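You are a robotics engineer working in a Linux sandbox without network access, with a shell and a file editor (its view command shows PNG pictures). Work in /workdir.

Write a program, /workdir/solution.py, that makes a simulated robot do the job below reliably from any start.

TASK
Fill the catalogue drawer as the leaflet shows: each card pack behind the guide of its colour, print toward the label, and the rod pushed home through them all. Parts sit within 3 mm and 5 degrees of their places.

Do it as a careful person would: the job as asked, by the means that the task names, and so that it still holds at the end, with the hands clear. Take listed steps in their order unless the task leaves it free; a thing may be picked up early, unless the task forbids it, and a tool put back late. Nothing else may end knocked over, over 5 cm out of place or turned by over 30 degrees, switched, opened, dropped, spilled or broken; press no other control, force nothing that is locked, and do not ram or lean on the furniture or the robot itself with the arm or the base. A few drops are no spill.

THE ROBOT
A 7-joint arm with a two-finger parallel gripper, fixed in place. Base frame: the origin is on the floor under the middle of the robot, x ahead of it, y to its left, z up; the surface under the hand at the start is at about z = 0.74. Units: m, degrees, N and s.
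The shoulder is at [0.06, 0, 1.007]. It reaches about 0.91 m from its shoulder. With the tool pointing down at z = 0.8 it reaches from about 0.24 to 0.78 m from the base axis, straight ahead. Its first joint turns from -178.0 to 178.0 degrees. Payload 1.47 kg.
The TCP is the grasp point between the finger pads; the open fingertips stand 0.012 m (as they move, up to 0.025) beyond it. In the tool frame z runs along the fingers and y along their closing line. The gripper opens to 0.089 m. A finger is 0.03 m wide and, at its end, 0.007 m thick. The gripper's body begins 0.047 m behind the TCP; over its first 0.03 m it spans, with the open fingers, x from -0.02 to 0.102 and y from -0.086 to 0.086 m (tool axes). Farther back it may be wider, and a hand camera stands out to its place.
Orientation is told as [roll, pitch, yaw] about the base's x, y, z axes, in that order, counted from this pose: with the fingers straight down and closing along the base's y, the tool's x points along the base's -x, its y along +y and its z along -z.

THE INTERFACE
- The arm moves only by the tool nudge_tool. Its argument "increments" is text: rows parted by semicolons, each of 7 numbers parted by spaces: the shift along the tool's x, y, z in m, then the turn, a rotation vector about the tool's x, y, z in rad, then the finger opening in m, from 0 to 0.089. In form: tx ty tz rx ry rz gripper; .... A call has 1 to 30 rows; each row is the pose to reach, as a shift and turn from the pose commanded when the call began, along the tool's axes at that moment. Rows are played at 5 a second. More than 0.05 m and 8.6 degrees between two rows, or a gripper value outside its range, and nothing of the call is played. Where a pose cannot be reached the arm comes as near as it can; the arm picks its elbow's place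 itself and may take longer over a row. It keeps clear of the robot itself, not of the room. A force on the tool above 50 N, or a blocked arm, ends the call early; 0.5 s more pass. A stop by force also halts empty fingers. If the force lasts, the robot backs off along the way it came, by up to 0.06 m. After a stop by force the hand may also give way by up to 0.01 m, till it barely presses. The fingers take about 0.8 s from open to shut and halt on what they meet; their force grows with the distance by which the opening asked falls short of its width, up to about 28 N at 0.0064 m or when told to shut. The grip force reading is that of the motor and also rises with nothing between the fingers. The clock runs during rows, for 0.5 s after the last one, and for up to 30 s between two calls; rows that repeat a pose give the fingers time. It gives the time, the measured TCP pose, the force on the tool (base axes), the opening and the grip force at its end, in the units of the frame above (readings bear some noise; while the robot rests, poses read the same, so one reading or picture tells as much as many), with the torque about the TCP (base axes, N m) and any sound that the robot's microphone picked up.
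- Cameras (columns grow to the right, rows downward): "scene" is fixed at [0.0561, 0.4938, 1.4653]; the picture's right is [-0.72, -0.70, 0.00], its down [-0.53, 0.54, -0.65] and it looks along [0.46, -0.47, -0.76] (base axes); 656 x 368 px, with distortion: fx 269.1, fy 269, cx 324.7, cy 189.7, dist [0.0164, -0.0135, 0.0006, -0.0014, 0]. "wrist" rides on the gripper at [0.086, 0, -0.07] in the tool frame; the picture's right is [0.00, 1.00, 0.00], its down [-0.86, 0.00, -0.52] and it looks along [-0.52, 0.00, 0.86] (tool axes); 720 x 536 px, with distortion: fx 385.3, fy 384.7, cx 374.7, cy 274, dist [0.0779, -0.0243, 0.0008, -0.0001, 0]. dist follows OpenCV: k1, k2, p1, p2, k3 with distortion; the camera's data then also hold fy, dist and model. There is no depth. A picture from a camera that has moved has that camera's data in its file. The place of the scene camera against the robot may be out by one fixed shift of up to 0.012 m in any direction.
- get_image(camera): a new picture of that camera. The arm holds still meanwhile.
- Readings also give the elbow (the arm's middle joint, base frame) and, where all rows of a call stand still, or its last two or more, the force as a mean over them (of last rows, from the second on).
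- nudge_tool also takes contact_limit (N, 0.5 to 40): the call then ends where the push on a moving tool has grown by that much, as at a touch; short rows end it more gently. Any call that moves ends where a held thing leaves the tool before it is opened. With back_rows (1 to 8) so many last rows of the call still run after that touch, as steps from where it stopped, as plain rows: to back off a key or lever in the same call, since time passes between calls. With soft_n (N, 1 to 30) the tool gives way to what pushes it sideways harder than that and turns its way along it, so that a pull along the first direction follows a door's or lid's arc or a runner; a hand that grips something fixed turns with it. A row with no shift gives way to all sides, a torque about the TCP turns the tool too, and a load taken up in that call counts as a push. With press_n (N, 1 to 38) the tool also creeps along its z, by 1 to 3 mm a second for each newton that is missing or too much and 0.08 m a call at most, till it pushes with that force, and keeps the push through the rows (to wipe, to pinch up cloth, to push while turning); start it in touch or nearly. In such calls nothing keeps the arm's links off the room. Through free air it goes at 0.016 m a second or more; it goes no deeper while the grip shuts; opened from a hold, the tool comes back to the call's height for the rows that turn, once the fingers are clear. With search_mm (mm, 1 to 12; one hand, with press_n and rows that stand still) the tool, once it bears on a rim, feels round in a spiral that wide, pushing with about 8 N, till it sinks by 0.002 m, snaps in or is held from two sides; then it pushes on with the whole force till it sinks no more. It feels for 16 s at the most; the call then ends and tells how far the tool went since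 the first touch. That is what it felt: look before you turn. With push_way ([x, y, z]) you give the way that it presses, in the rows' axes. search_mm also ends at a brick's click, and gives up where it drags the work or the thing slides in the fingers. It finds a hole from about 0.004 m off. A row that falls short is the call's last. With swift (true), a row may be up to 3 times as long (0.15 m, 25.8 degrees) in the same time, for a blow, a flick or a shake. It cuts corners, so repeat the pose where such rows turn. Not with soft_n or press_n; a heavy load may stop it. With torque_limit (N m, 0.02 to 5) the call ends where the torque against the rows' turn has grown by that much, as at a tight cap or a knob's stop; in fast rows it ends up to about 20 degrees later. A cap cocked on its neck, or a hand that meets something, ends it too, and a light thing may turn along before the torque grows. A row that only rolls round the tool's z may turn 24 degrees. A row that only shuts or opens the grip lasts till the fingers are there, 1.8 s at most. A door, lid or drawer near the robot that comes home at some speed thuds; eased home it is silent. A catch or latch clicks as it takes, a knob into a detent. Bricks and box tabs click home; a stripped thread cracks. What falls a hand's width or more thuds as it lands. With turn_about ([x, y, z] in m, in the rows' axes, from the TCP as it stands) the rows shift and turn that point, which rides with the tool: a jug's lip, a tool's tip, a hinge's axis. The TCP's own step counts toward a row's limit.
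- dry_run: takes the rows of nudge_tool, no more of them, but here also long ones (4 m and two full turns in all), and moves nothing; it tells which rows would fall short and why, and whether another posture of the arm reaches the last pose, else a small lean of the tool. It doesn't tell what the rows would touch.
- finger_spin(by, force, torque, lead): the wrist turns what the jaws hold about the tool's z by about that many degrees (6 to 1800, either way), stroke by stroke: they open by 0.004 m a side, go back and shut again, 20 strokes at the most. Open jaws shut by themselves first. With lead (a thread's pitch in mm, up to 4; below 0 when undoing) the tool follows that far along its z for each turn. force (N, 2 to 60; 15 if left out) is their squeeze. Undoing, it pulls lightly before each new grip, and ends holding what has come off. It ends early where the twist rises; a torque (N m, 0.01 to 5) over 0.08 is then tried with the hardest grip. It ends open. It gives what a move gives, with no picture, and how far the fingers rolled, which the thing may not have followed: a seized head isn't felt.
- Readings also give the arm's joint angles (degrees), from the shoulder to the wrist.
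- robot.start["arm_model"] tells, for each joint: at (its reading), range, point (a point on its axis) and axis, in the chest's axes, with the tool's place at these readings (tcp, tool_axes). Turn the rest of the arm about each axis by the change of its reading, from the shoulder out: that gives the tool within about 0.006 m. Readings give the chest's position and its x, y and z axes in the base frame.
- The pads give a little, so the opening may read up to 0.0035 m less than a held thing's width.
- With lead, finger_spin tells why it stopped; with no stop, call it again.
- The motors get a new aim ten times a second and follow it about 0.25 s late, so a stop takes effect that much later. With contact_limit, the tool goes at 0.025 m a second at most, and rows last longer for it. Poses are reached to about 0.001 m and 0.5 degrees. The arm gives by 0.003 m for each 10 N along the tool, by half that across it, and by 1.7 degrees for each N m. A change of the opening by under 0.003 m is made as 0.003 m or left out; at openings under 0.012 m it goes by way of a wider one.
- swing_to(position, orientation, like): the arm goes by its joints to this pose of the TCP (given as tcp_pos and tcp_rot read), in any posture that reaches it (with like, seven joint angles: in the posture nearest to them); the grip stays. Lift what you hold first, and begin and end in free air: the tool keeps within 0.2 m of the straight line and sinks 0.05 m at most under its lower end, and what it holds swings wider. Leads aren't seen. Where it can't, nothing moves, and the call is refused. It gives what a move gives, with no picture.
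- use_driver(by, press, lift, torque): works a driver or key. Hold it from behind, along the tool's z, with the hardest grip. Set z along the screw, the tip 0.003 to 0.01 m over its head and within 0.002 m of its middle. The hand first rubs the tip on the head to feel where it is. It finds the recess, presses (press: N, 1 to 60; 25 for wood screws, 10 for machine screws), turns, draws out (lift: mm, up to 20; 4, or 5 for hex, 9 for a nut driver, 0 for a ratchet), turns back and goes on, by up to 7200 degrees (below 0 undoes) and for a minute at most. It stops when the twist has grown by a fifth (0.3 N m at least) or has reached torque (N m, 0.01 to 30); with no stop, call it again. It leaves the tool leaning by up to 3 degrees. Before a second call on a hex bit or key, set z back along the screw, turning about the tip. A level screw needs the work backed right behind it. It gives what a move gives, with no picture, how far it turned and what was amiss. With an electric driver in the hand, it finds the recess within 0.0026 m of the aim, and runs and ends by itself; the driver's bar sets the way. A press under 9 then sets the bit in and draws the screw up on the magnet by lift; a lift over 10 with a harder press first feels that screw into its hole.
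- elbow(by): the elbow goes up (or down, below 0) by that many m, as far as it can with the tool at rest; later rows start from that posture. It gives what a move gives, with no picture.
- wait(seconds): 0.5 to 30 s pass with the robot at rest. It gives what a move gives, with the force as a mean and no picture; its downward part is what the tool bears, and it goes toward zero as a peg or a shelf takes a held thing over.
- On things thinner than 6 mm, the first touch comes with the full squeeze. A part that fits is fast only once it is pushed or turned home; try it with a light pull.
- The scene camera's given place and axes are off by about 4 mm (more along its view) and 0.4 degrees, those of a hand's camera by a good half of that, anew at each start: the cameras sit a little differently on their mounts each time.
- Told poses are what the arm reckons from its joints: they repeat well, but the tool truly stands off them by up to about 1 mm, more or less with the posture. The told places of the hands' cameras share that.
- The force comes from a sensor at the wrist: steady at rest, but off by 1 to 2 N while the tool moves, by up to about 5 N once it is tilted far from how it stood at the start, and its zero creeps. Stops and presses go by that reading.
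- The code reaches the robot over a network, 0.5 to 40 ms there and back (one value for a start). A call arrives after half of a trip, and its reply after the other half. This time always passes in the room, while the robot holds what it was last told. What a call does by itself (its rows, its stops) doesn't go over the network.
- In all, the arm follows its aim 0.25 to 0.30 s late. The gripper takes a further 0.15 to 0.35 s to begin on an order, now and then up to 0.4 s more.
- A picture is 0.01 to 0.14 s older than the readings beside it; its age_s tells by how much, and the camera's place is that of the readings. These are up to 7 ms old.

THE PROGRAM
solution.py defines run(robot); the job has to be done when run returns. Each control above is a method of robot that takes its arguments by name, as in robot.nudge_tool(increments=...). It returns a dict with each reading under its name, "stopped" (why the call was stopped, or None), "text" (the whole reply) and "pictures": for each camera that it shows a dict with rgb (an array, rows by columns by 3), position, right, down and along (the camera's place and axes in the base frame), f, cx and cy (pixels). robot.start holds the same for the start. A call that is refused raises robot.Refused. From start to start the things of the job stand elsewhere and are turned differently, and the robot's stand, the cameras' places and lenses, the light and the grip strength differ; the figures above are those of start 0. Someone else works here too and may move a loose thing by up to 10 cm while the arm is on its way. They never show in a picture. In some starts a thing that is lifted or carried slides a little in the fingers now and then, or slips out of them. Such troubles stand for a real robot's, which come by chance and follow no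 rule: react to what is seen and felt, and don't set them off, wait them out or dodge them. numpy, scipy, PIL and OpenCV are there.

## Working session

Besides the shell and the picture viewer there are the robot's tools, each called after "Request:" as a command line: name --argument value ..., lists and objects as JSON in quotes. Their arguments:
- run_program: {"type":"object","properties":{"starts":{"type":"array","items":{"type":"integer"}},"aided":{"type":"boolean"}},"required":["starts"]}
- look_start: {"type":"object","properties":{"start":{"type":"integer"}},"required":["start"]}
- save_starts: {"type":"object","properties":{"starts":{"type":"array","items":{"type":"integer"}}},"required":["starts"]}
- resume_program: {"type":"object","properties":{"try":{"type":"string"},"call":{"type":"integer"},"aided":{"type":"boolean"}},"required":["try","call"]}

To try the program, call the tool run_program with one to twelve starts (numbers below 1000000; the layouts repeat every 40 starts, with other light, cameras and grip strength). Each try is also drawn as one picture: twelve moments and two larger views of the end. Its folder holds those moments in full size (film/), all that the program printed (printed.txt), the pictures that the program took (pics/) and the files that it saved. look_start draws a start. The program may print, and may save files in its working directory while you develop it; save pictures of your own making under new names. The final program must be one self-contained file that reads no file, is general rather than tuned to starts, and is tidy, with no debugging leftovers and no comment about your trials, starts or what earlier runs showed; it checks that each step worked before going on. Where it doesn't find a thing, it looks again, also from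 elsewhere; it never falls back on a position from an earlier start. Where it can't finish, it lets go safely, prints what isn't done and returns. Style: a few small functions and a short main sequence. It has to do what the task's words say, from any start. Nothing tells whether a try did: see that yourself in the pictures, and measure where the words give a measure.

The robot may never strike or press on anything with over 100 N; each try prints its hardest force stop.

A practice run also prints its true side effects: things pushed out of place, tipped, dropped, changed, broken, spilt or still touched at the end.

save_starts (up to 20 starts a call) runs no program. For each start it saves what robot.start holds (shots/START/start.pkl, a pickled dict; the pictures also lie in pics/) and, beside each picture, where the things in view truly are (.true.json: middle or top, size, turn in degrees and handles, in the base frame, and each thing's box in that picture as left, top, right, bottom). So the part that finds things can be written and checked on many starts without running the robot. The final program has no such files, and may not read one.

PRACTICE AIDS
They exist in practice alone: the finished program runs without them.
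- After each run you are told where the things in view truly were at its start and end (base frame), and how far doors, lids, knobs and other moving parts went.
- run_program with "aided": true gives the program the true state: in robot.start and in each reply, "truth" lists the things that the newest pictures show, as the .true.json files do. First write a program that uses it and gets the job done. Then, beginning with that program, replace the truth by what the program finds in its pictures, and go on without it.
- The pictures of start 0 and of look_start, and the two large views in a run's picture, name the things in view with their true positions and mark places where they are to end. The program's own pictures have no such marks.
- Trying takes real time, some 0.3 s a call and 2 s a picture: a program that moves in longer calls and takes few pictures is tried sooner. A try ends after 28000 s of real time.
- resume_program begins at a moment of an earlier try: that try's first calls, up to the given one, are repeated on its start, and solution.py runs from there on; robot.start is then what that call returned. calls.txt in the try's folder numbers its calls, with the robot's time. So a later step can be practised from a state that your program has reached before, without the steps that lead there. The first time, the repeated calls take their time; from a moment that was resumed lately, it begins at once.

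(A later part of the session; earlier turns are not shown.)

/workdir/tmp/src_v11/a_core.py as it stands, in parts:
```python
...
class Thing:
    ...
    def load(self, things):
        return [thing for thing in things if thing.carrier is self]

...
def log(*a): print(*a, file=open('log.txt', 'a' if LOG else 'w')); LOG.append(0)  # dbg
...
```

```bash
cd /workdir/src && cat c_arm.py d_job.py
```

```text
from b_find import *


# ---------------------------------------------------------------- the arm

class Failed(Exception):
    """A step that didn't work."""


class Dropped(Failed):
    """What the fingers held has left them."""


def fingertips(x, y, z, heading, lean):
    """The tool's pose with the fingertips at a point, the camera toward the heading, and the fingers leaning that way."""
    return pose(x, y, z, 0, 180 + lean, 180 + heading) @ pose(z=-25)


def heading_of(tool):
    """The tool's heading, counted so that the last joint stays within its range."""
    return azimuth(tool) + wrap(np.degrees(np.arctan2(tool[0, 1], -tool[1, 1])) - azimuth(tool))


def between(start, end, step):
    """Poses along the straight way from one pose of the tool to another."""
    first, last = heading_of(start), heading_of(end)
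    rest = [turn_of(pose(yaw=-h) @ p) for h, p in ((first, start), (last, end))]
    turn, shift = (rest[1] * rest[0].inv()).as_rotvec(), (end - start)[:3, 3]
    count = int(max(np.linalg.norm(shift) / step, (abs(last - first) + np.degrees(np.linalg.norm(turn))) / 8)) + 1
    path = []
    for share in np.arange(1, count + 1) / count:
        path.append(pose(*start[:3, 3] + share * shift, yaw=first + share * (last - first)))
        path[-1][:3, :3] = path[-1][:3, :3] @ (Rotation.from_rotvec(share * turn) * rest[0]).as_matrix()
    return path


def raised(tool, height):
    """The same pose, lifted until the fingertips are at least that high over the table."""
    return pose(z=max(TABLE + height - apply(tool, (0, 0, 25))[2], 0)) @ tool


def backed(tool, distance):
    """The same pose, drawn back upward in the plane between the fingers."""
    up = (0, 0, 1) - tool[2, 1] * tool[:3, 1]
    return pose(*distance * up / np.linalg.norm(up)) @ tool


def drawn_in(tool):
    """The same pose, shifted to where the wrist is well within the arm's reach."""
    wrist = apply(tool, (0, 0, -250))[:2]
    return pose(*wrist * (450 / np.linalg.norm(wrist) - 1)) @ tool


class Arm:
    def __init__(self, robot):
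        self.robot, self.state, self.mount = robot, robot.start, np.zeros(6)
        self.aim, self.opening, self.held = self.pose, 89.0, 0.0
        self.model = {key: np.array(value, float) for key, value in robot.start['arm_model'].items()}

    @property
    def pose(self):
        return pose(*1000 * np.array(self.state['tcp_pos']), *self.state['tcp_rot']) @ pose(pitch=180)

    @property
    def width(self):
        return 1000 * self.state['width']

    def forward(self, angles):
        """The tool's place and axes at these joint angles, and a point and the axis of each joint."""
        turns = Rotation.from_rotvec(self.model['axis'] * (angles - self.model['at'])[:, None], degrees=True)
        turn, shift, points, axes = np.eye(3), np.array(self.state['chest position']), [], []
        for joint, point, axis in zip(turns.as_matrix(), self.model['point'], self.model['axis']):
            points.append(turn @ point + shift)
            axes.append(turn @ axis)
            turn, shift = turn @ joint, shift + turn @ (point - joint @ point)
        return turn @ self.model['tcp'] + shift, turn @ self.model['tool_axes'].T, np.array(points), np.array(axes)

    def posture(self, tool):
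        """Joint angles for a pose of the tool, with the elbow up and a little reach to spare; None if there are none."""
        goal = apply(pose(yaw=azimuth(tool)), (8, 0, 0)) + tool[:3, 3]
        angles = np.array([azimuth(tool), 10, 0, 110, 0, 70, azimuth(tool) - heading_of(tool)])
        for _ in range(30):
            place, turn, points, axes = self.forward(angles)
            error = np.r_[goal / 1000 - place, 0.3 * Rotation.from_matrix(tool[:3, :3] @ turn.T).as_rotvec()]
            if np.linalg.norm(error) < 0.001:
                return angles
            jacobian = np.vstack([np.cross(axes, place - points).T, 0.3 * axes.T]) * (1, 1, 0, 1, 1, 1, 1)
            change = np.degrees(jacobian.T @ np.linalg.solve(jacobian @ jacobian.T + 1e-4 * np.eye(6), error))
            angles = np.clip(angles + change * min(1, 25 / np.abs(change).max()), *(self.model['range'] + (7, -7)).T)
        return None

    def reaches(self, *tools):
        return all(self.posture(tool) is not None for tool in tools)

    def play(self, path, **options):
        """Follows a list of poses. Returns False if the arm was stopped or fell short."""
        for first in range(0, len(path), 30):
            steps = [inv(self.aim) @ tool for tool in path[first:first + 30]]
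            rows = [(*step[:3, 3] / 1000, *turn_of(step).as_rotvec(), self.opening / 1000) for step in steps]
            self.state = self.robot.nudge_tool(
                increments=';'.join(' '.join(f'{value:.6f}' for value in row) for row in rows), **options)
            self.aim = self.aim @ steps[-1]
            if self.held and self.width < (self.held + self.opening) / 2:
                log('DROPPED', str(self.state['stopped'])[:18], self.pose[:3, 3], self.state['time_s'], self.state['text'].splitlines()[-2][:14])  # dbg
                self.aim, self.held = self.pose, 0.0
                raise Dropped('a part slipped out of the fingers')
            if self.state['stopped'] or apart(self.aim, self.pose) > 8:
                log('  stop', str(self.state['stopped'])[11:34], (self.aim - self.pose)[:3, 3], self.state['force'])  # dbg
                self.aim = self.pose
                return False
        return True

    def move(self, *goals, step=40, **options):
        legs = zip((self.aim,) + goals, goals)
        return self.play([tool for start, end in legs for tool in between(start, end, step)], **options)

    def lifted(self, tool, height):
        """The same pose lifted to a height, or nearly so at the end of the arm's reach."""
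        options = [raised(tool, z) for z in range(height, min(height, CARRY) - 25, -12)]
        return next(filter(self.reaches, options), options[0])

    def travel(self, goal, height=CARRY):
        """Goes to a pose in free air by way of a safe height, and brings the elbow up again if it has strayed."""
        above = self.lifted(goal, height)
        arrived = self.move(self.lifted(self.aim, height), above) or \
            self.move(drawn_in(raised(self.aim, height)), drawn_in(above), above)
        like = self.posture(above)
        if like is not None and (not arrived or abs(self.state['joint angles'][2]) > 20):
            log('  swing', arrived, self.state['joint angles'], like)  # dbg
            with contextlib.suppress(self.robot.Refused):
                self.state = self.robot.swing_to(position=(above[:3, 3] / 1000).tolist(), like=like.tolist(),
                                                 orientation=angles_of(above @ pose(pitch=180)).tolist())
                self.aim = above
        if not self.move(goal):
            raise Failed('the arm could not get there')
        drift = (self.pose - self.aim)[:3, 3]
        if np.linalg.norm(drift) > 1.2:
            self.aim = pose(*0.7 * drift) @ self.aim

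    def grip(self, opening):
        self.opening, self.held = opening, 0.0
        self.play([self.aim] * 3)
        self.held = self.width if self.width > opening + 1 else 0.0

    def take(self, thing, grip, width):
        """Shuts the fingers at a grip on a thing, lightly if on its edges. Tells whether they hold its width."""
        self.grip(width - 3 if width > 40 else 0)
        log('   gripped', round(self.width, 1), self.state['gripper_force'], self.state['force'])  # dbg
        if not self.held or abs(self.width - width) > 1.5 + width / 30:
            return False
        error = inv(self.pose) @ thing.pose @ grip
        thing.carrier, thing.place = self, pose(error[0, 3], 0, error[2, 3], pitch=angles_of(error)[1]) @ inv(grip)
        return True

    def picture(self):
        self.count = getattr(self, 'count', 0) + 1  # dbg
        return View(self.robot.get_image(camera='wrist')['pictures']['wrist'], self.mount, self.width)

    def look(self, point, heading=None, distance=330, slant=0):
        """Takes a picture of a point from above, or at a slant from the side of the heading."""
        heading = azimuth(pose(*point)) if heading is None else heading
        for lean in sorted((28, 20, 10, 0, 40, 50), key=lambda lean: abs(24 - slant - lean)):
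            camera = pose(*point, 0, 180 + lean, 180 + heading) @ pose(0, 0, 0, *CAMERA[3:]) @ pose(z=-distance)
            if self.reaches(camera @ inv(pose(*CAMERA))):
                self.opening = self.opening if self.held else 89.0
                self.travel(camera @ inv(pose(*CAMERA)), SWING)
                return [self.picture()]
        return []
from c_arm import *

# The hand's body in the tool's frame, and the lengths of a finger with its thickness there.
HAND = [(-18, 20, -83, 83, -77, -52), (20, 104, -45, 45, -90, -47), (-48, 48, -48, 48, -295, -100)]
FINGER = {(17, 25): 7, (-19, 17): 14, (-25, -19): 19.5, (-32, -25): 26, (-50, -32): 45}


def shortening(opening):
    """How much the fingers draw back as they open."""
    return np.interp(opening, (40, 60, 75, 89), (0, 3.6, 7.7, 13))


def fingers(opening):
    return [(-15, 15, *sorted((side * opening / 2, side * (opening / 2 + thickness))), *length - shortening(opening))
            for side in (-1, 1) for length, thickness in FINGER.items()]


def clear(tool, opening, things, but=None, margin=1.5):
    """Tells whether the hand is clear of the table and the things at this pose."""
    boxes, close = fingers(opening), [thing for thing in things if apart(thing.pose, tool) < 450]
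    return lowest(HAND, tool) > TABLE + 10 and lowest(boxes, tool) > TABLE and not any(
        thing is not but and thing.meets(boxes, tool, margin) or thing.meets(HAND, tool, margin + 3.5)
        for thing in close)


# ---------------------------------------------------------------- finding things

class Desk:
    """What is known about the things on the table."""

    def __init__(self):
        self.drawer = Thing('drawer', DRAWER, pose(), faint=RIBS_AND_PULL)
        self.rest = Thing('rod rest', REST, pose())
        self.rod = Thing('rod', ROD, pose(z=32), self.rest)
        self.leaflet = Thing('leaflet', LEAFLET, pose())
        self.stands, self.things = [], [self.drawer, self.rest, self.rod]
        for name, base, part, count, pitch in [('guide stand', GUIDE_STAND, GUIDE, 7, 36)] + \
                2 * [('pack stand', PACK_STAND, PACK, 4, 56)]:
            stand = Thing(name, base, pose())
            self.stands.append(stand)
            self.things += [stand] + [Thing('part', part, pose(pitch * (slot - (count - 1) / 2), 0, 6), stand)
                                      for slot in range(count)]

    def part(self, name):
        return next(thing for thing in self.things if thing.name == name)

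    def without(self, part):
        return [thing for thing in self.things if thing is not part]

    def depth_on_table(self, point):
        """How far a point lies within the area that the things span, which is sure to be table."""
        corners = np.vstack([apply(thing.pose, outline(thing.boxes[:1])[0])
                             for thing in (self.drawer, self.rest, self.leaflet, *self.stands)])
        return cv2.pointPolygonTest(cv2.convexHull(np.float32(corners[:, :2])), point[:2].tolist(), True)


def sweep(arm, azimuths, radius):
    if azimuth(arm.pose) > np.mean(azimuths):
        azimuths = azimuths[::-1]
    return [view for angle in azimuths
            for view in arm.look(apply(pose(yaw=angle), (radius, 0, TABLE)), distance=520)]


def close_views(arm, thing):
    """Pictures of a thing from both its ends, and for the drawer with the hand turned both ways."""
    if thing.name == 'rod rest':
        return arm.look(apply(thing.pose, (-120, 0, 30)))
    views = []
    for side in (-1, 1):
        point = apply(thing.pose, (side * {'pack stand': 110, 'guide stand': 70}.get(thing.name, 0), 0, 60))
        views += arm.look(point, azimuth(thing.pose) + side * 65 * (thing.name == 'drawer'), distance=300)
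    return views


def survey(arm, views):
    """Finds everything in the views and in closer ones. Returns None if something isn't found."""
    desk, free = Desk(), np.ones(GRID.shape[:2], bool)
    for thing in [desk.drawer, *desk.stands, desk.rest]:
        family = [thing] + thing.load(desk.things)
        search(thing, views, family, free & near(desk.drawer.pose, 450) if thing is desk.rest else free)
        close = close_views(arm, thing)
        views += close
        search(thing, views, family, free & near(thing.pose, 150 if thing is not desk.rest else 300))
        best_fit(thing, views, family, reaches=(8, 6, 4, 3, 2, 2), calibrate=thing is desk.drawer)
        quality = best_fit(thing, close, family) if close else 0
        log(thing.name, round(quality, 2), thing.pose[:2, 3], round(yaw_of(thing.pose), 1), arm.mount)  # dbg
        if quality < 0.4:
            return None
        free &= ~near(thing.pose, 100)
    guide_stand, *pack_stands = desk.stands
    worst = max(name_parts(guide_stand.load(desk.things), views, desk.things, GUIDES),
                name_parts([p for stand in pack_stands for p in stand.load(desk.things)], views, desk.things, PACKS))
    log('colours', worst, [t.name for t in desk.things if t.carrier])  # dbg
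    if worst > 0.25 or not all(face_packs(stand, views, desk.things) for stand in pack_stands):
        return None
    face_guides(guide_stand, views, desk.things)
    beyond = ~near(pose(), np.linalg.norm(desk.drawer.pose[:2, 3]))
    desk.leaflet.move_to(find_leaflet(views, beyond & near(desk.drawer.pose, 380)))
    log('leaflet', desk.leaflet.pose[:2, 3], yaw_of(desk.leaflet.pose))  # dbg
    desk.things.append(desk.leaflet)
    return desk


def find_everything(arm):
    views = [arm.picture()]
    arm.travel(fingertips(*arm.pose[:2, 3], TABLE + 330, azimuth(arm.pose), 0), height=330)
    arm.robot.elbow(by=0.2)
    for azimuths, radius in (((-50, -25, 0, 25, 50), 600), ((-85, -62, -37, -12, 12, 37, 62, 85), 680),
                             ((-75, -50, -25, 0, 25, 50, 75), 520)):
        views += sweep(arm, azimuths, radius)
        desk = survey(arm, views)
        if desk:
            return desk
        views = []
    raise Failed('the things of the job were not found')


def stands_still(arm, desk, thing, view):
    """Fits a thing on the table to a new picture. If it has been moved, finds it anew and returns False."""
    before = thing.pose
    quality = best_fit(thing, [view], desk.things)
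    log('  ', thing.name, round(quality, 2), (inv(before) @ thing.pose)[:2, 3], round(yaw_of(inv(before) @ thing.pose), 1))  # dbg
    if quality > 0.48 and apart(before, thing.pose) < 4:
        return True
    thing.move_to(before)
    find_again(arm, desk, thing)
    return apart(before, thing.pose) < 2 and abs(yaw_of(inv(before) @ thing.pose)) < 1


def search_near(thing, views, things, place):
    return search(thing, views, things, near(place, 150), yaw_of(place) + np.arange(-60, 61, 3)) if views else 0


def find_again(arm, desk, thing):
    """Looks for a thing round the place where it stood, if need be from several sides."""
    before, views = thing.pose, []
    for x, y in ((0, 0), (-90, -60), (90, -60), (0, 90)):
        views += arm.look(apply(before, (x, y, 60)), distance=360)
        quality = search_near(thing, views, desk.things, before)
        log('AGAIN', thing.name, round(quality, 2), (inv(before) @ thing.pose)[:2, 3], round(yaw_of(inv(before) @ thing.pose), 1))  # dbg
        snap('again', arm, desk)  # dbg
        if quality > 0.6 - 0.05 * len(views):
            return
    raise Failed(f'the {thing.name} was not found again')
```

```bash
cd /workdir/src && sed -n 1,75p a_core.py; python - <<'E'
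import pickle
T=pickle.load(open('/workdir/runs/073_start325/truth_end.pkl','rb'))
for t in T[:4]: print(t)
E
```

```text
import contextlib
import functools
import itertools

import cv2
import numpy as np
from scipy import fft
from scipy.optimize import linear_sum_assignment
from scipy.spatial.transform import Rotation

# Lengths are in mm and angles in degrees. A box is (x0, x1, y0, y1, z0, z1) in its thing's frame.
TABLE = 740.0
SLOTS = -90 + 32 * np.arange(7)
DRAWER = [(-144.5, -134, -73.5, 73.5, 0, 66), (-134, 108, 67.5, 73.5, 0, 66), (-134, 108, -73.5, -67.5, 0, 66),
          (108, 126, -78, 78, 0, 94), (-134, 108, -67.5, 67.5, 0, 14),
          *((x - 1.3, x + 1.3, y - 0.15, y + 0.15, 18, 54) for x in SLOTS for y in (-63.3, 63.3))]
RIBS_AND_PULL = [(-134, 108, 63.5, 67.5, 14, 64), (-134, 108, -67.5, -63.5, 14, 64), (126, 145, -3, 3, 43, 58)]
CONTENTS = [(-134, 108, -67, 67, 14, 108)]
PACK = [(-12, 12, -62.5, 62.5, 0, 75)]
FOLLOWER = [(-7, 7, -62.5, 62.5, 0, 78)]
GUIDE = [(-1, 1, -67, 67, 0, 75)]
PACK_STAND = [(-108, 108, -72, 72, 0, 18)]
GUIDE_STAND = [(-126, 126, -75.5, 75.5, 0, 26)]
ROD = [(-272, 0, -2.4, 2.4, -0.3, 0.3), (0, 20, -9, 9, -0.3, 0.3)]
REST = [(-228, -9, -20, 20, 0, 6), (-228, -216, -20, 20, 6, 29), (-21, -9, -20, 20, 6, 29)]
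LEAFLET = [(-210, 210, 12 * i, 170, 20 * i, 20 * i + 27) for i in range(13)]

# The leaflet's order, from the back of the drawer to its label, with the place of each guide's tab.
TABS = {'white': -42, 'purple': 42, 'orange': 0, 'blue': -42, 'yellow': 42, 'green': 0, 'red': -42}
# The red, green and blue of each part, up to the light's strength and cast.
PACKS = {'white pack': (95, 94, 92), 'purple pack': (80, 71, 85), 'orange pack': (96, 80, 61),
         'blue pack': (72, 79, 89), 'yellow pack': (95, 90, 64), 'green pack': (74, 84, 71),
         'red pack': (91, 65, 60), 'follower': (66, 51, 45)}
GUIDES = {'white guide': (73, 68, 64), 'purple guide': (52, 43, 57), 'orange guide': (75, 55, 35),
          'blue guide': (39, 45, 59), 'yellow guide': (81, 72, 37), 'green guide': (39, 52, 39),
          'red guide': (64, 39, 37)}
IN_THE_OPEN = {'white guide': (87, 84, 81), 'purple guide': (60, 48, 66), 'orange guide': (90, 64, 40),
               'blue guide': (46, 56, 71), 'yellow guide': (87, 78, 37), 'green guide': (56, 74, 56),
               'red guide': (82, 47, 44), 'rod': (83, 73, 49), **PACKS}
ON_TABLE = (5, 5, 0, 0, 0, 3)
CARRY, SWING = 185, 245
CAMERA = (86, 0, -70, -31.1, 0, 90)
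CROSS = np.cross(np.eye(3)[:, None], np.eye(3))
CELL = 4.0
GRID = np.stack(np.meshgrid(np.arange(-300, 1140, CELL), np.arange(-960, 960, CELL)), -1)


# ---------------------------------------------------------------- geometry

def placed(place, turn):
    matrix = np.eye(4)
    matrix[:3, 3], matrix[:3, :3] = place, turn.as_matrix()
    return matrix


def pose(x=0.0, y=0.0, z=0.0, roll=0.0, pitch=0.0, yaw=0.0):
    return placed((x, y, z), Rotation.from_euler('xyz', [roll, pitch, yaw], degrees=True))


# Where a part can stand for a while, in the drawer's frame. A guide is too wide to stand level between the sides.
ON_FRONT = pose(117, 0, 94)
AGAINST_FRONT = [pose(x, 0, 14, pitch=lean) for x, lean in ((72, 23.5), (88.5, 12), (79, 12))]
ASKEW = [AGAINST_FRONT[1] @ pose(0, 25 * side, 30.5, roll=27 * side) for side in (1, -1)]
AGAINST_SIDE = [pose(x, 90 * side, 0, pitch=12, yaw=-90 * side) for x in (-70, 40) for side in (1, -1)]


def inv(matrix):
    return np.linalg.inv(matrix)


def apply(matrix, points):
    return np.asarray(points, float) @ matrix[:3, :3].T + matrix[:3, 3]


def yaw_of(matrix):
{'name': 'catalogue drawer', 'centre': [0.688, -0.081, 0.787], 'size': [0.289, 0.156, 0.094], 'yaw': -95.0, 'tilt': 0, 'foot_top_z': [0.74, 0.834]}
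{'name': 'guide card', 'centre': [0.679, -0.182, 0.801], 'size': [0.002, 0.134, 0.094], 'yaw': -95.0, 'tilt': 0, 'foot_top_z': [0.754, 0.848]}
{'name': 'card pack', 'centre': [0.681, -0.167, 0.791], 'size': [0.024, 0.125, 0.075], 'yaw': -95.0, 'tilt': 0, 'foot_top_z': [0.754, 0.829]}
{'name': 'guide card', 'centre': [0.682, -0.15, 0.801], 'size': [0.002, 0.134, 0.094], 'yaw': -95.0, 'tilt': 0, 'foot_top_z': [0.754, 0.848]}
```

```bash
cd /workdir && ls tmp/*.png | head -50; ls runs/073_start325 | head -30; ls runs/073_start325/pics | head -30; cat NOTES* notes* 2>/dev/null | head -50
```

```text
tmp/a.png
tmp/a1.png
tmp/a2.png
tmp/a205.png
tmp/a212.png
tmp/a217.png
tmp/a230.png
tmp/a4.png
tmp/b.png
tmp/m_scene_0.png
tmp/m_scene_10.png
tmp/m_wrist_0.png
tmp/m_wrist_10.png
tmp/o1.png
tmp/o2.png
tmp/v.png
calls.txt
colours.pkl
film
film.png
log.txt
pics
printed.txt
snaps.pkl
solution.py
truth_end.pkl
truth_filled.pkl
000_scene.json
000_scene.png
000_wrist.json
000_wrist.png
001_wrist.json
001_wrist.png
009_wrist.json
009_wrist.png
012_wrist.json
012_wrist.png
016_wrist.json
016_wrist.png
021_wrist.json
021_wrist.png
024_wrist.json
024_wrist.png
028_wrist.json
028_wrist.png
033_wrist.json
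033_wrist.png
038_wrist.json
038_wrist.png
041_wrist.json
041_wrist.png
045_wrist.json
045_wrist.png
050_wrist.json
050_wrist.png
054_wrist.json
054_wrist.png
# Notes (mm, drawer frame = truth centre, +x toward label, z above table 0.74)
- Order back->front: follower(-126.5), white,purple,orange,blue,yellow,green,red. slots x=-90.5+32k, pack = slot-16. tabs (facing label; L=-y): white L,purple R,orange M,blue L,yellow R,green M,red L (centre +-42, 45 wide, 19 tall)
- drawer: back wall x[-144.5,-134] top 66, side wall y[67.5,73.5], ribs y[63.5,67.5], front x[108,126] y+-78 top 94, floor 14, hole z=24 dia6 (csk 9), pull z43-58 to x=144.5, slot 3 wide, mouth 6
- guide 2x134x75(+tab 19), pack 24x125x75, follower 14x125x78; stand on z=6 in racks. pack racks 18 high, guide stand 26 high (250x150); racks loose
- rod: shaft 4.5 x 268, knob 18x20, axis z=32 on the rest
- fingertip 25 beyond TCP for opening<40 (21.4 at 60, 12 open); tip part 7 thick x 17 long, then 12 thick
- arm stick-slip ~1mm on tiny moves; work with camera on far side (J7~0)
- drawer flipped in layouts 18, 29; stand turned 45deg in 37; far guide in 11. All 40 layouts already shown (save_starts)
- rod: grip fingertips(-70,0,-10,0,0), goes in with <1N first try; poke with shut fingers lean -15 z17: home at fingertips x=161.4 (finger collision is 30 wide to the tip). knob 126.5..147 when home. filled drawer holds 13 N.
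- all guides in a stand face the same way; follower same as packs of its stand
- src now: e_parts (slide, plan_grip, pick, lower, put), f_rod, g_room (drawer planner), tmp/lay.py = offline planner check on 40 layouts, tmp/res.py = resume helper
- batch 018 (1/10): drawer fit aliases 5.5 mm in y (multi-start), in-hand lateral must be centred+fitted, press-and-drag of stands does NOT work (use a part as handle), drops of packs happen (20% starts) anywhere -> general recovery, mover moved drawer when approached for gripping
```

View /workdir/runs/073_start325/film.png

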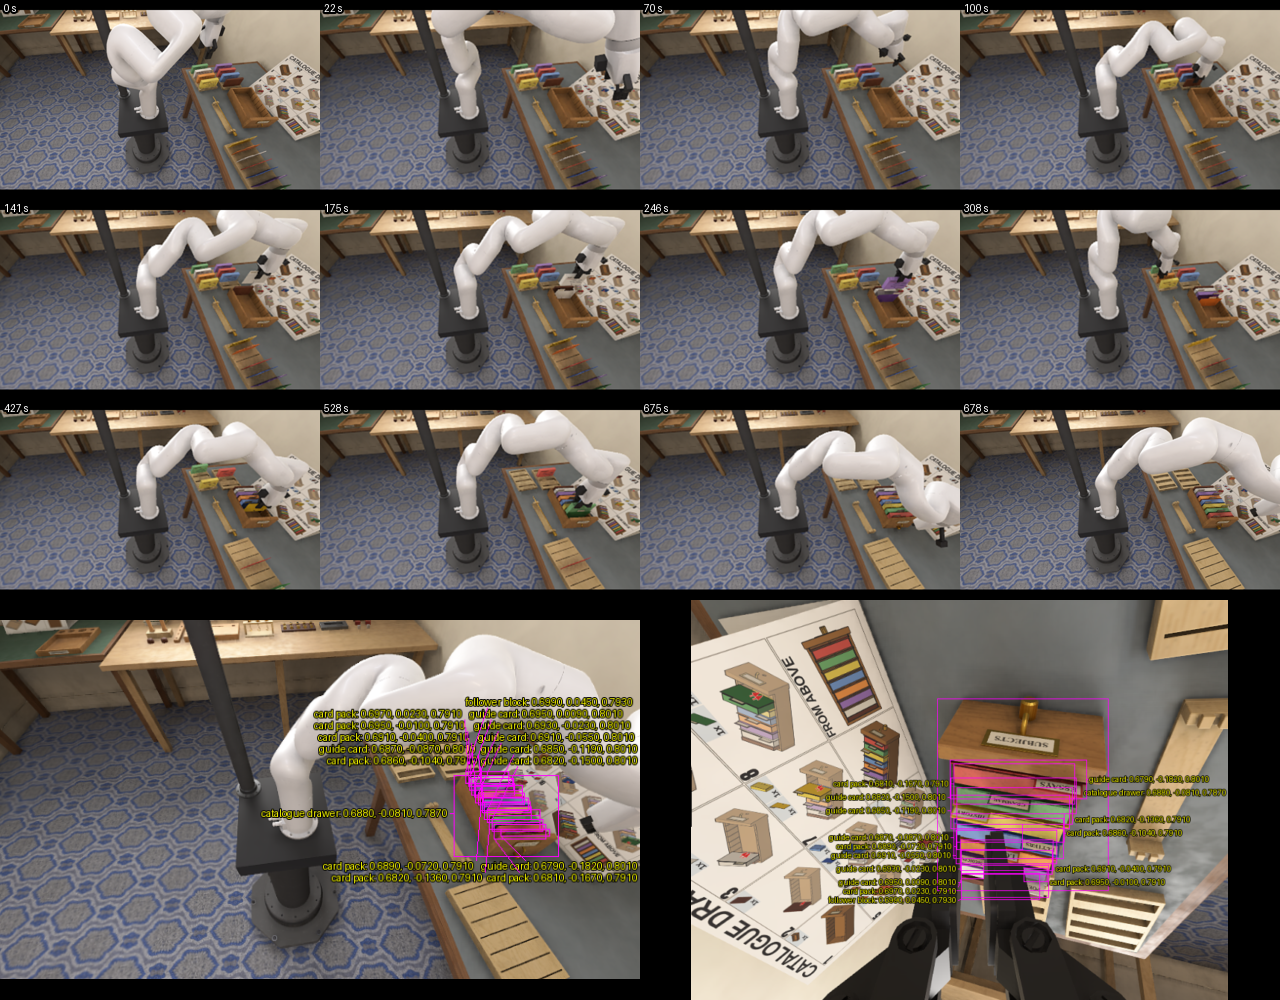

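```bash
cd /workdir/runs/073_start325/pics && python - <<'E'
import cv2,numpy as np
ims=[cv2.imread(f'{n:03d}_wrist.png') for n in (12,16,21,28,33,24)]
cv2.imwrite('/workdir/tmp/a.png',np.vstack([np.hstack(ims[:3]),np.hstack(ims[3:])])[::1,::1])
E
ls /workdir/runs | head -20
```

```text
002_start1
004_start0
005_start0
006_start0
007_start0
008_start11
008_start13
008_start16
008_start18
008_start26
008_start29
008_start3
008_start37
008_start38
008_start4
008_start7
008_start8
009_start0
010_start0
011_start0
```

View /workdir/tmp/a.png

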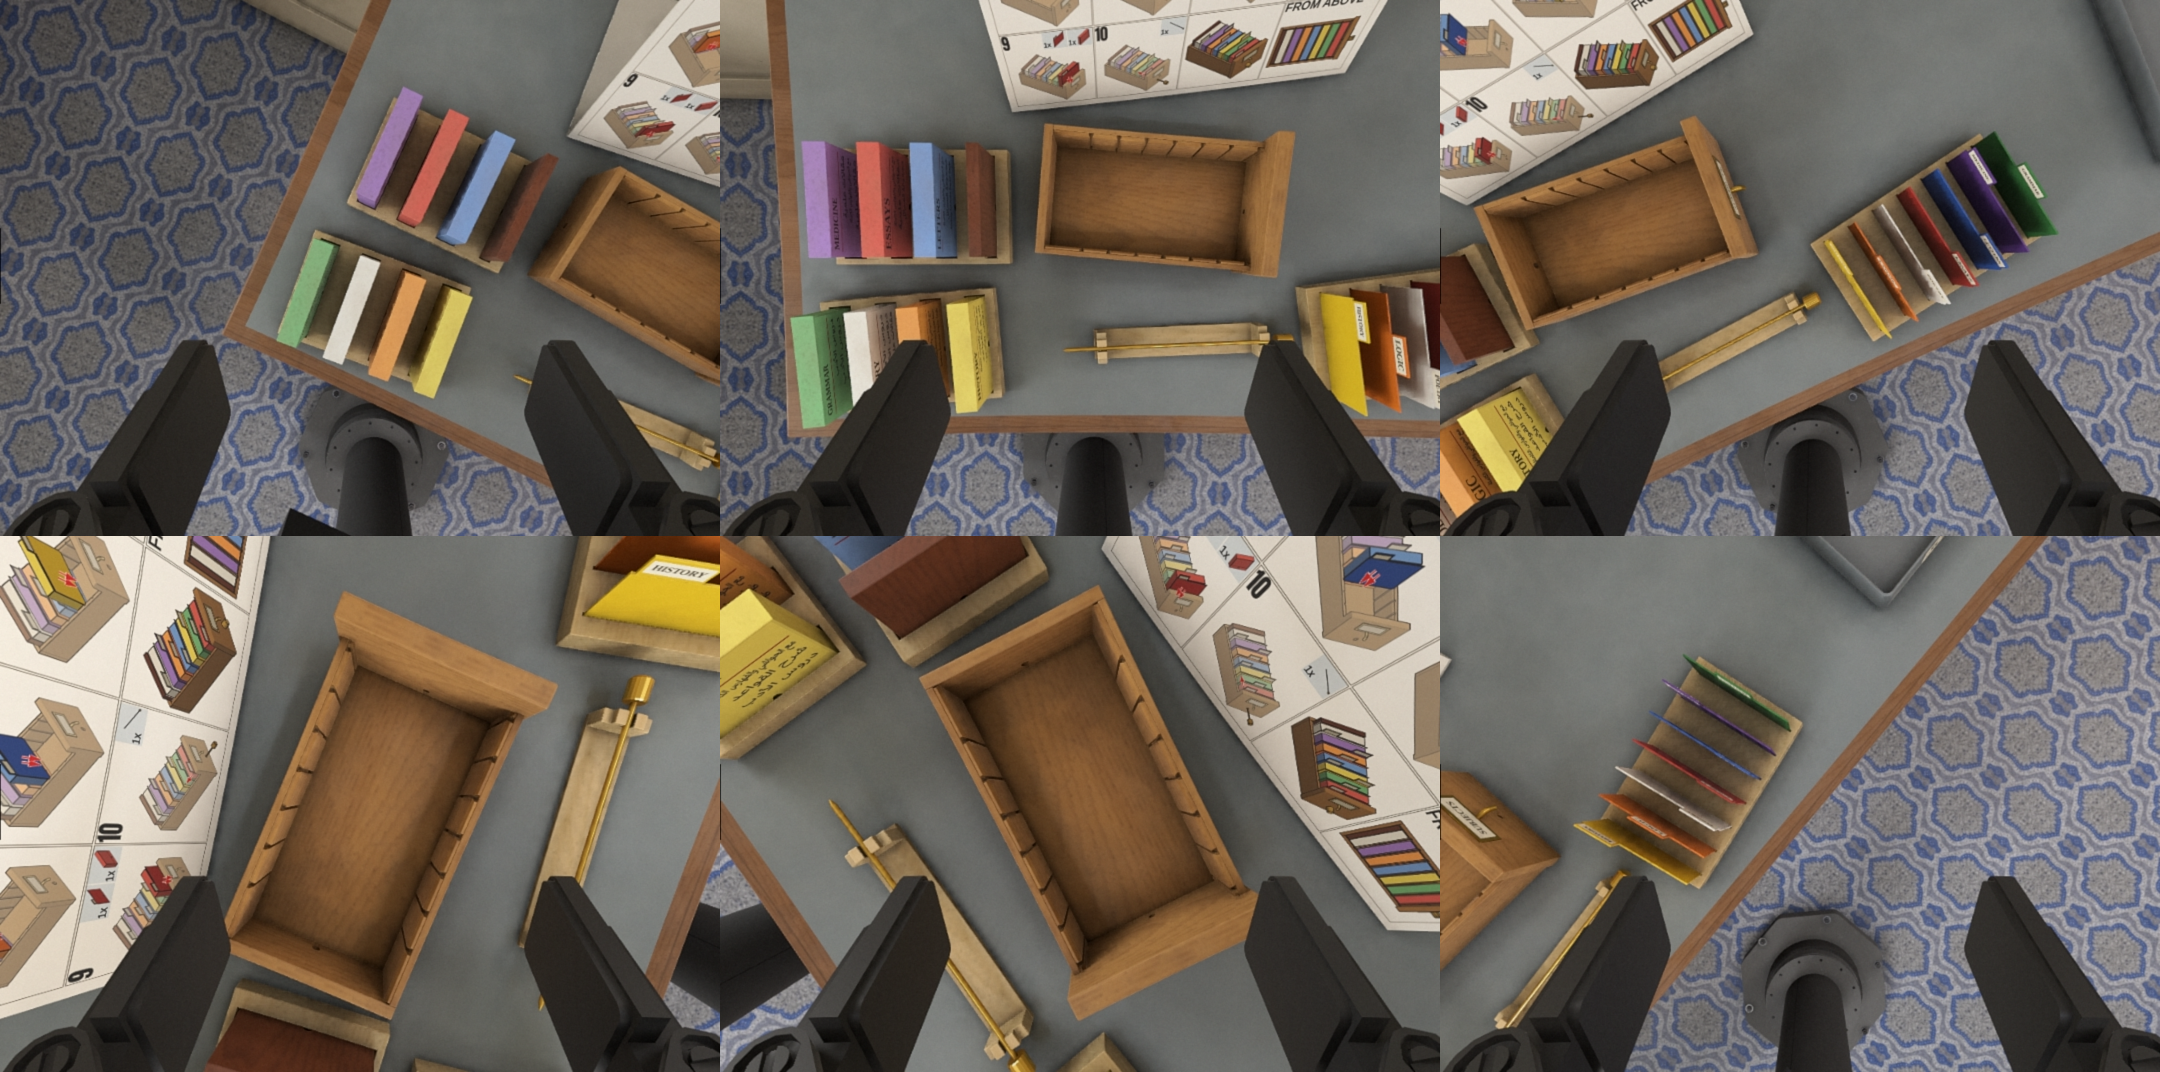

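```bash
cd /workdir && sed -n '/purple pack grip/,/orange guide grip/p' runs/073_start325/log.txt; cat > tmp/t90.py <<'E'
import sys,glob,pickle,re,numpy as np,os
np.set_printoptions(precision=2,suppress=True,linewidth=200)
cols=['red','green','yellow','blue','orange','purple','white']
def offs(f):
    T=pickle.load(open(f,'rb'))
    g=np.array([t['centre'][:2] for t in T if t['name']=='guide card'])*1000; p=np.array([t['centre'][:2] for t in T if t['name'] in('card pack','follower block')])*1000
    if len(g)!=7 or len(p)!=8: return None
    s=102-32*np.arange(7); u,d=np.polyfit(s,g,1); u/=np.linalg.norm(u)
    return (p-d)@u-np.r_[s-16,-126.5]
num=lambda l:[float(x) for x in re.findall(r'-?\d+\.?\d*',l)]
R=[];N=[]
for d in sorted(sum((glob.glob(f'/workdir/runs/{b}_*') for b in sys.argv[1:]),[])):
    if not os.path.exists(d+'/truth_filled.pkl'): continue
    a=offs(d+'/truth_filled.pkl')
    if a is None: continue
    rec={}
    for l in open(d+'/log.txt'):
        if ' grip [' in l: name=l.split(' grip')[0]; rec[name]={'grip':num(l)}
        elif l.startswith('   down'): rec[name]['down']=num(l)
        elif l.startswith('   hand'): rec[name]['hand']=num(l)
        elif l.startswith('   placed'): rec[name]['placed']=num(l)
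        elif l.startswith('   drawer') and rec: rec[name].setdefault('dr',[]).append(num(l))
    for i,c in enumerate(cols):
        r=rec[c+' pack']
        R.append([a[i]-0.5*(c=='white'),r['placed'][1],r['down'][0],r['down'][2],r['down'][4],r['down'][5],r['hand'][1],r['grip'][1],r['grip'][2],r['dr'][-1][1],r['dr'][0][1],r['placed'][5],r['placed'][6],i]);N.append((d[-3:],c))
R=np.array(R);names='true seen downx downz pitch yaw handx gy gz dr_after dr_before ppitch pyaw i'.split()
for j,n in enumerate(names): print(n,R[:,j].mean().round(2),R[:,j].std().round(2),np.corrcoef(R[:,0],R[:,j])[0,1].round(2),np.corrcoef(R[:,1],R[:,j])[0,1].round(2))
T=R[:,0].reshape(-1,7);print('between',T.mean(1).std(),'within',(T-T.mean(1)[:,None]).std())
for k in np.argsort(-abs(R[:,0]))[:12]: print(N[k],R[k])
E
python tmp/t90.py 073; python tmp/t90.py 069
```

```text
purple pack grip [ 0.  0. 61.] [180. -10.  90.] t 232.2
   gripped 24.0 27.7 [0.2, 0.4, -0.1]
   drawer 0.8 [ 0.1 -0. ] -0.1
   hand 0.95 [-0.8  0.1  0.4] [0.1 0.  0.2]
   beside 0
   down [ 0.5  0.8 19.8] [-0.  -0.1  0.1] [-0.4, 0.6, -1.8]
   drawer 0.82 [-0.2  0. ] -0.0
   placed 0.97 [ 1.9  0.  -0.4] [-0.5  0.1 -0.4]
   guide stand 0.67 [ 0.6 -0.7] -0.3
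   part 1.0
orange guide grip [ 0.  0. 39.] [180.   0.  90.] t 263.1
true -0.03 0.97 1.0 0.92
seen 0.08 0.68 0.92 1.0
downx 0.08 0.43 0.44 0.48
downz 18.02 2.14 0.07 0.04
pitch -0.03 0.14 -0.3 -0.27
yaw -0.03 0.17 -0.13 -0.11
handx -0.11 0.61 -0.43 -0.44
gy 0.11 33.27 -0.06 -0.15
gz 61.6 1.62 -0.06 -0.06
dr_after -0.1 0.24 -0.01 -0.1
dr_before 0.16 0.24 0.06 0.16
ppitch 0.02 0.13 0.63 0.72
pyaw -0.01 0.33 -0.02 -0.05
i 3.0 2.0 0.33 0.26
between 0.5247760673130674 within 0.8192465889902342
('325', 'purple') [ 2.91  1.9   0.5  19.8  -0.1   0.1  -0.8   0.   61.   -0.2   0.1   0.1  -0.4   5.  ]
('323', 'green') [ -2.36  -1.6   -0.4   16.     0.2   -0.1    0.6  -44.    61.    -0.1    0.3   -0.4    0.     1.  ]
('321', 'white') [ 2.19  1.6   0.1  19.4  -0.    0.2  -0.9   0.   61.   -0.3   0.2   0.3  -0.1   6.  ]
('324', 'red') [-2.08 -1.2   0.   21.3  -0.1   0.2   0.1  44.   61.   -0.5   0.1  -0.   -0.2   0.  ]
('327', 'white') [-1.96 -1.8  -0.9  19.    0.1   0.4   1.1   0.   61.    0.   -0.1  -0.4  -0.    6.  ]
('327', 'blue') [ 1.78  1.1   1.   19.4  -0.3  -0.3   1.1  44.   61.   -0.1   0.4   0.2  -0.3   3.  ]
('314', 'red') [-1.59 -1.   -0.2  21.   -0.2  -0.   -0.2  44.   61.    0.2  -0.   -0.    0.    0.  ]
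('317', 'purple') [ 1.57  1.7   0.4  20.9  -0.1  -0.1  -0.7   3.   61.   -0.6   0.8   0.2  -0.1   5.  ]
('325', 'green') [  1.56   1.3    0.9   17.2   -0.2   -0.2   -1.1  -44.    61.     0.1    0.     0.1   -0.1    1.  ]
('314', 'green') [ -1.55  -0.7    0.3   16.7   -0.1    0.2   -0.3  -44.    61.    -0.2    0.5   -0.2   -0.4    1.  ]
('315', 'orange') [  1.49   1.2    0.6   16.6   -0.     0.     0.1  -44.    61.    -0.     0.1    0.1   -0.3    4.  ]
('312', 'purple') [-1.46 -0.6  -1.1  18.3   0.2  -0.2  -0.3   0.   61.    0.   -0.   -0.2  -0.2   5.  ]
true -0.2 0.86 1.0 0.9
seen 0.03 0.55 0.9 1.0
downx 0.08 0.41 0.42 0.51
downz 18.64 3.27 0.08 0.1
pitch -0.01 0.14 -0.02 0.0
yaw -0.0 0.17 -0.09 -0.09
handx 0.17 0.55 -0.49 -0.38
gy 0.08 33.37 -0.04 -0.15
gz 61.97 1.98 -0.09 -0.06
dr_after -0.05 0.27 0.04 -0.05
dr_before 0.11 0.28 0.1 0.12
ppitch 0.02 0.12 0.65 0.67
pyaw 0.03 0.39 0.07 0.08
i 3.0 2.0 0.18 0.08
between 0.5024865021167073 within 0.6977894578793119
('280', 'yellow') [-3.54 -2.1  -0.5  16.6  -0.2  -0.1   0.9   0.   61.   -0.1  -0.1  -0.4   0.1   2.  ]
('287', 'yellow') [-2.19 -0.9  -0.2  16.5  -0.2   0.    0.7   0.   61.   -0.3   0.5  -0.2   0.3   2.  ]
('272', 'blue') [ 1.99  1.2   0.6  20.1  -0.2   0.1  -0.2  44.   61.   -0.1   0.1   0.2   0.1   3.  ]
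('306', 'orange') [  1.69   1.3    0.8   16.    -0.1   -0.2   -0.2  -44.    61.     0.     0.1    0.2   -0.1    4.  ]
('282', 'white') [ 1.53  1.1   0.2  19.1  -0.1  -0.3  -0.7   0.   61.    0.1   0.1  -0.   -0.1   6.  ]
('280', 'orange') [ -1.52  -0.3   -0.1   16.5    0.2   -0.     0.7  -44.    61.    -0.     0.1   -0.    -0.4    4.  ]
('282', 'yellow') [ 1.35  1.2   0.9  16.5  -0.1   0.2  -0.7   0.   61.   -0.    0.    0.1   0.2   2.  ]
('273', 'red') [-1.33 -0.8  -0.5  21.9  -0.   -0.3   0.1  44.   66.    0.1  -0.1  -0.   -0.8   0.  ]
('295', 'white') [-1.23 -0.6  -0.1  19.3   0.    0.2   1.5   0.   61.   -0.1  -0.   -0.1  -0.6   6.  ]
('273', 'green') [ -1.1  -0.2   0.5  18.1   0.1  -0.2  -0.1 -44.   61.   -0.1   0.1  -0.   -0.1   1. ]
('280', 'red') [-1.08 -0.3  -0.1  21.6  -0.   -0.1   0.8  44.   61.   -0.1  -0.1   0.1   0.1   0.  ]
('287', 'red') [-1.07 -0.4   0.3  21.3  -0.1  -0.    0.5  44.   66.   -0.6   0.2  -0.1   0.2   0.  ]
```

```bash
cd /workdir && cat >> tmp/t90.py <<'E'
for cols_ in ([2],[6],[2,6],[2,6,13],[2,6,13,4,9]):
    X=np.c_[R[:,cols_],np.ones(len(R))]; b=np.linalg.lstsq(X,R[:,0],rcond=None)[0]; r=R[:,0]-X@b; print([names[c] for c in cols_],b,r.std().round(2),np.sort(abs(r))[-6:])
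E
python tmp/t90.py 069 073 | tail -5; sed -n '/^def fit/,/^def best_fit/p' src/a_core.py
```

```text
['downx'] [ 0.95 -0.19] 0.83 [1.81 1.83 1.89 2.29 2.62 2.88]
['handx'] [-0.72 -0.1 ] 0.82 [1.83 1.91 1.94 2.43 2.67 2.8 ]
['downx', 'handx'] [ 0.92 -0.7  -0.17] 0.72 [1.64 1.8  1.84 1.87 2.06 2.28]
['downx', 'handx', 'i'] [ 0.95 -0.7   0.13 -0.57] 0.67 [1.53 1.61 1.65 1.77 1.78 2.13]
['downx', 'handx', 'i', 'pitch', 'dr_after'] [ 0.95 -0.72  0.13 -0.02 -0.21 -0.57] 0.67 [1.51 1.54 1.65 1.75 1.79 2.13]
def fit(thing, views, things, freedom, reaches=(6, 4, 3, 2, 2), calibrate=False):
    """Moves a thing, with what it carries, until its edges lie on those in the views.

    freedom is how far each of its six coordinates may be off. Returns the share of edges that were found."""
    start, mount = thing.pose, views[0].mount
    points, directions = thing.edges(things)
    spread = np.r_[freedom, np.array([3, 3, 3, 0.3, 0.3, 0.3]) * calibrate]
    free, state, mount_before = np.flatnonzero(spread), np.zeros(12), mount.copy()

    def errors(values):
        frame, camera = start @ pose(*values[:6]), pose(*(mount_before + values[6:]))
        return np.concatenate([((view.pixels(apply(inv(view.told @ camera) @ frame, p)) - found) * normal).sum(1)
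                               for view, p, found, normal, _ in matches])

    for reach in reaches:
        matches, lengthwise, frame = [], [], thing.pose
        for view in views:
            seen = view.sees(apply(frame, points), things)
            if seen.any():
                matches.append((view, points[seen], *match_edges(
                    view, apply(frame, points[seen]), directions[seen] @ frame[:3, :3].T, reach)))
                lengthwise.append(np.abs(directions[seen, 0]) > 0.5)
        if sum(len(match[1]) for match in matches) < 20:
            return 0.0
        strength = np.concatenate([match[4] for match in matches])
        for _ in range(3):
            error = errors(state)
            jacobian = np.column_stack([(errors(state + 0.01 * np.eye(12)[i]) - error) / 0.01 for i in free])
            weight = 0.2 * np.minimum(strength / 0.04, 1) ** 2 / (1 + (error / (0.3 * reach)) ** 2) ** 2
            state[free] -= np.linalg.solve(jacobian.T @ (weight[:, None] * jacobian) + np.diag(spread[free] ** -2.0),
                                           jacobian.T @ (weight * error) + state[free] / spread[free] ** 2)
        thing.move_to(start @ pose(*state[:6]))
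        mount[:] = mount_before + state[6:]
    good, lengthwise = (np.abs(errors(state)) < 1.2) & (strength > 0.012), np.concatenate(lengthwise)
    share = min((good[group].sum() + 10 * good.mean()) / (group.sum() + 10) for group in (lengthwise, ~lengthwise))
    return share * min(len(good) / 30, 1)


def best_fit(thing, views, things, freedom=ON_TABLE, shifts=((0,), (0, 5), (0, -5), (5,), (-5,)), **options):
```

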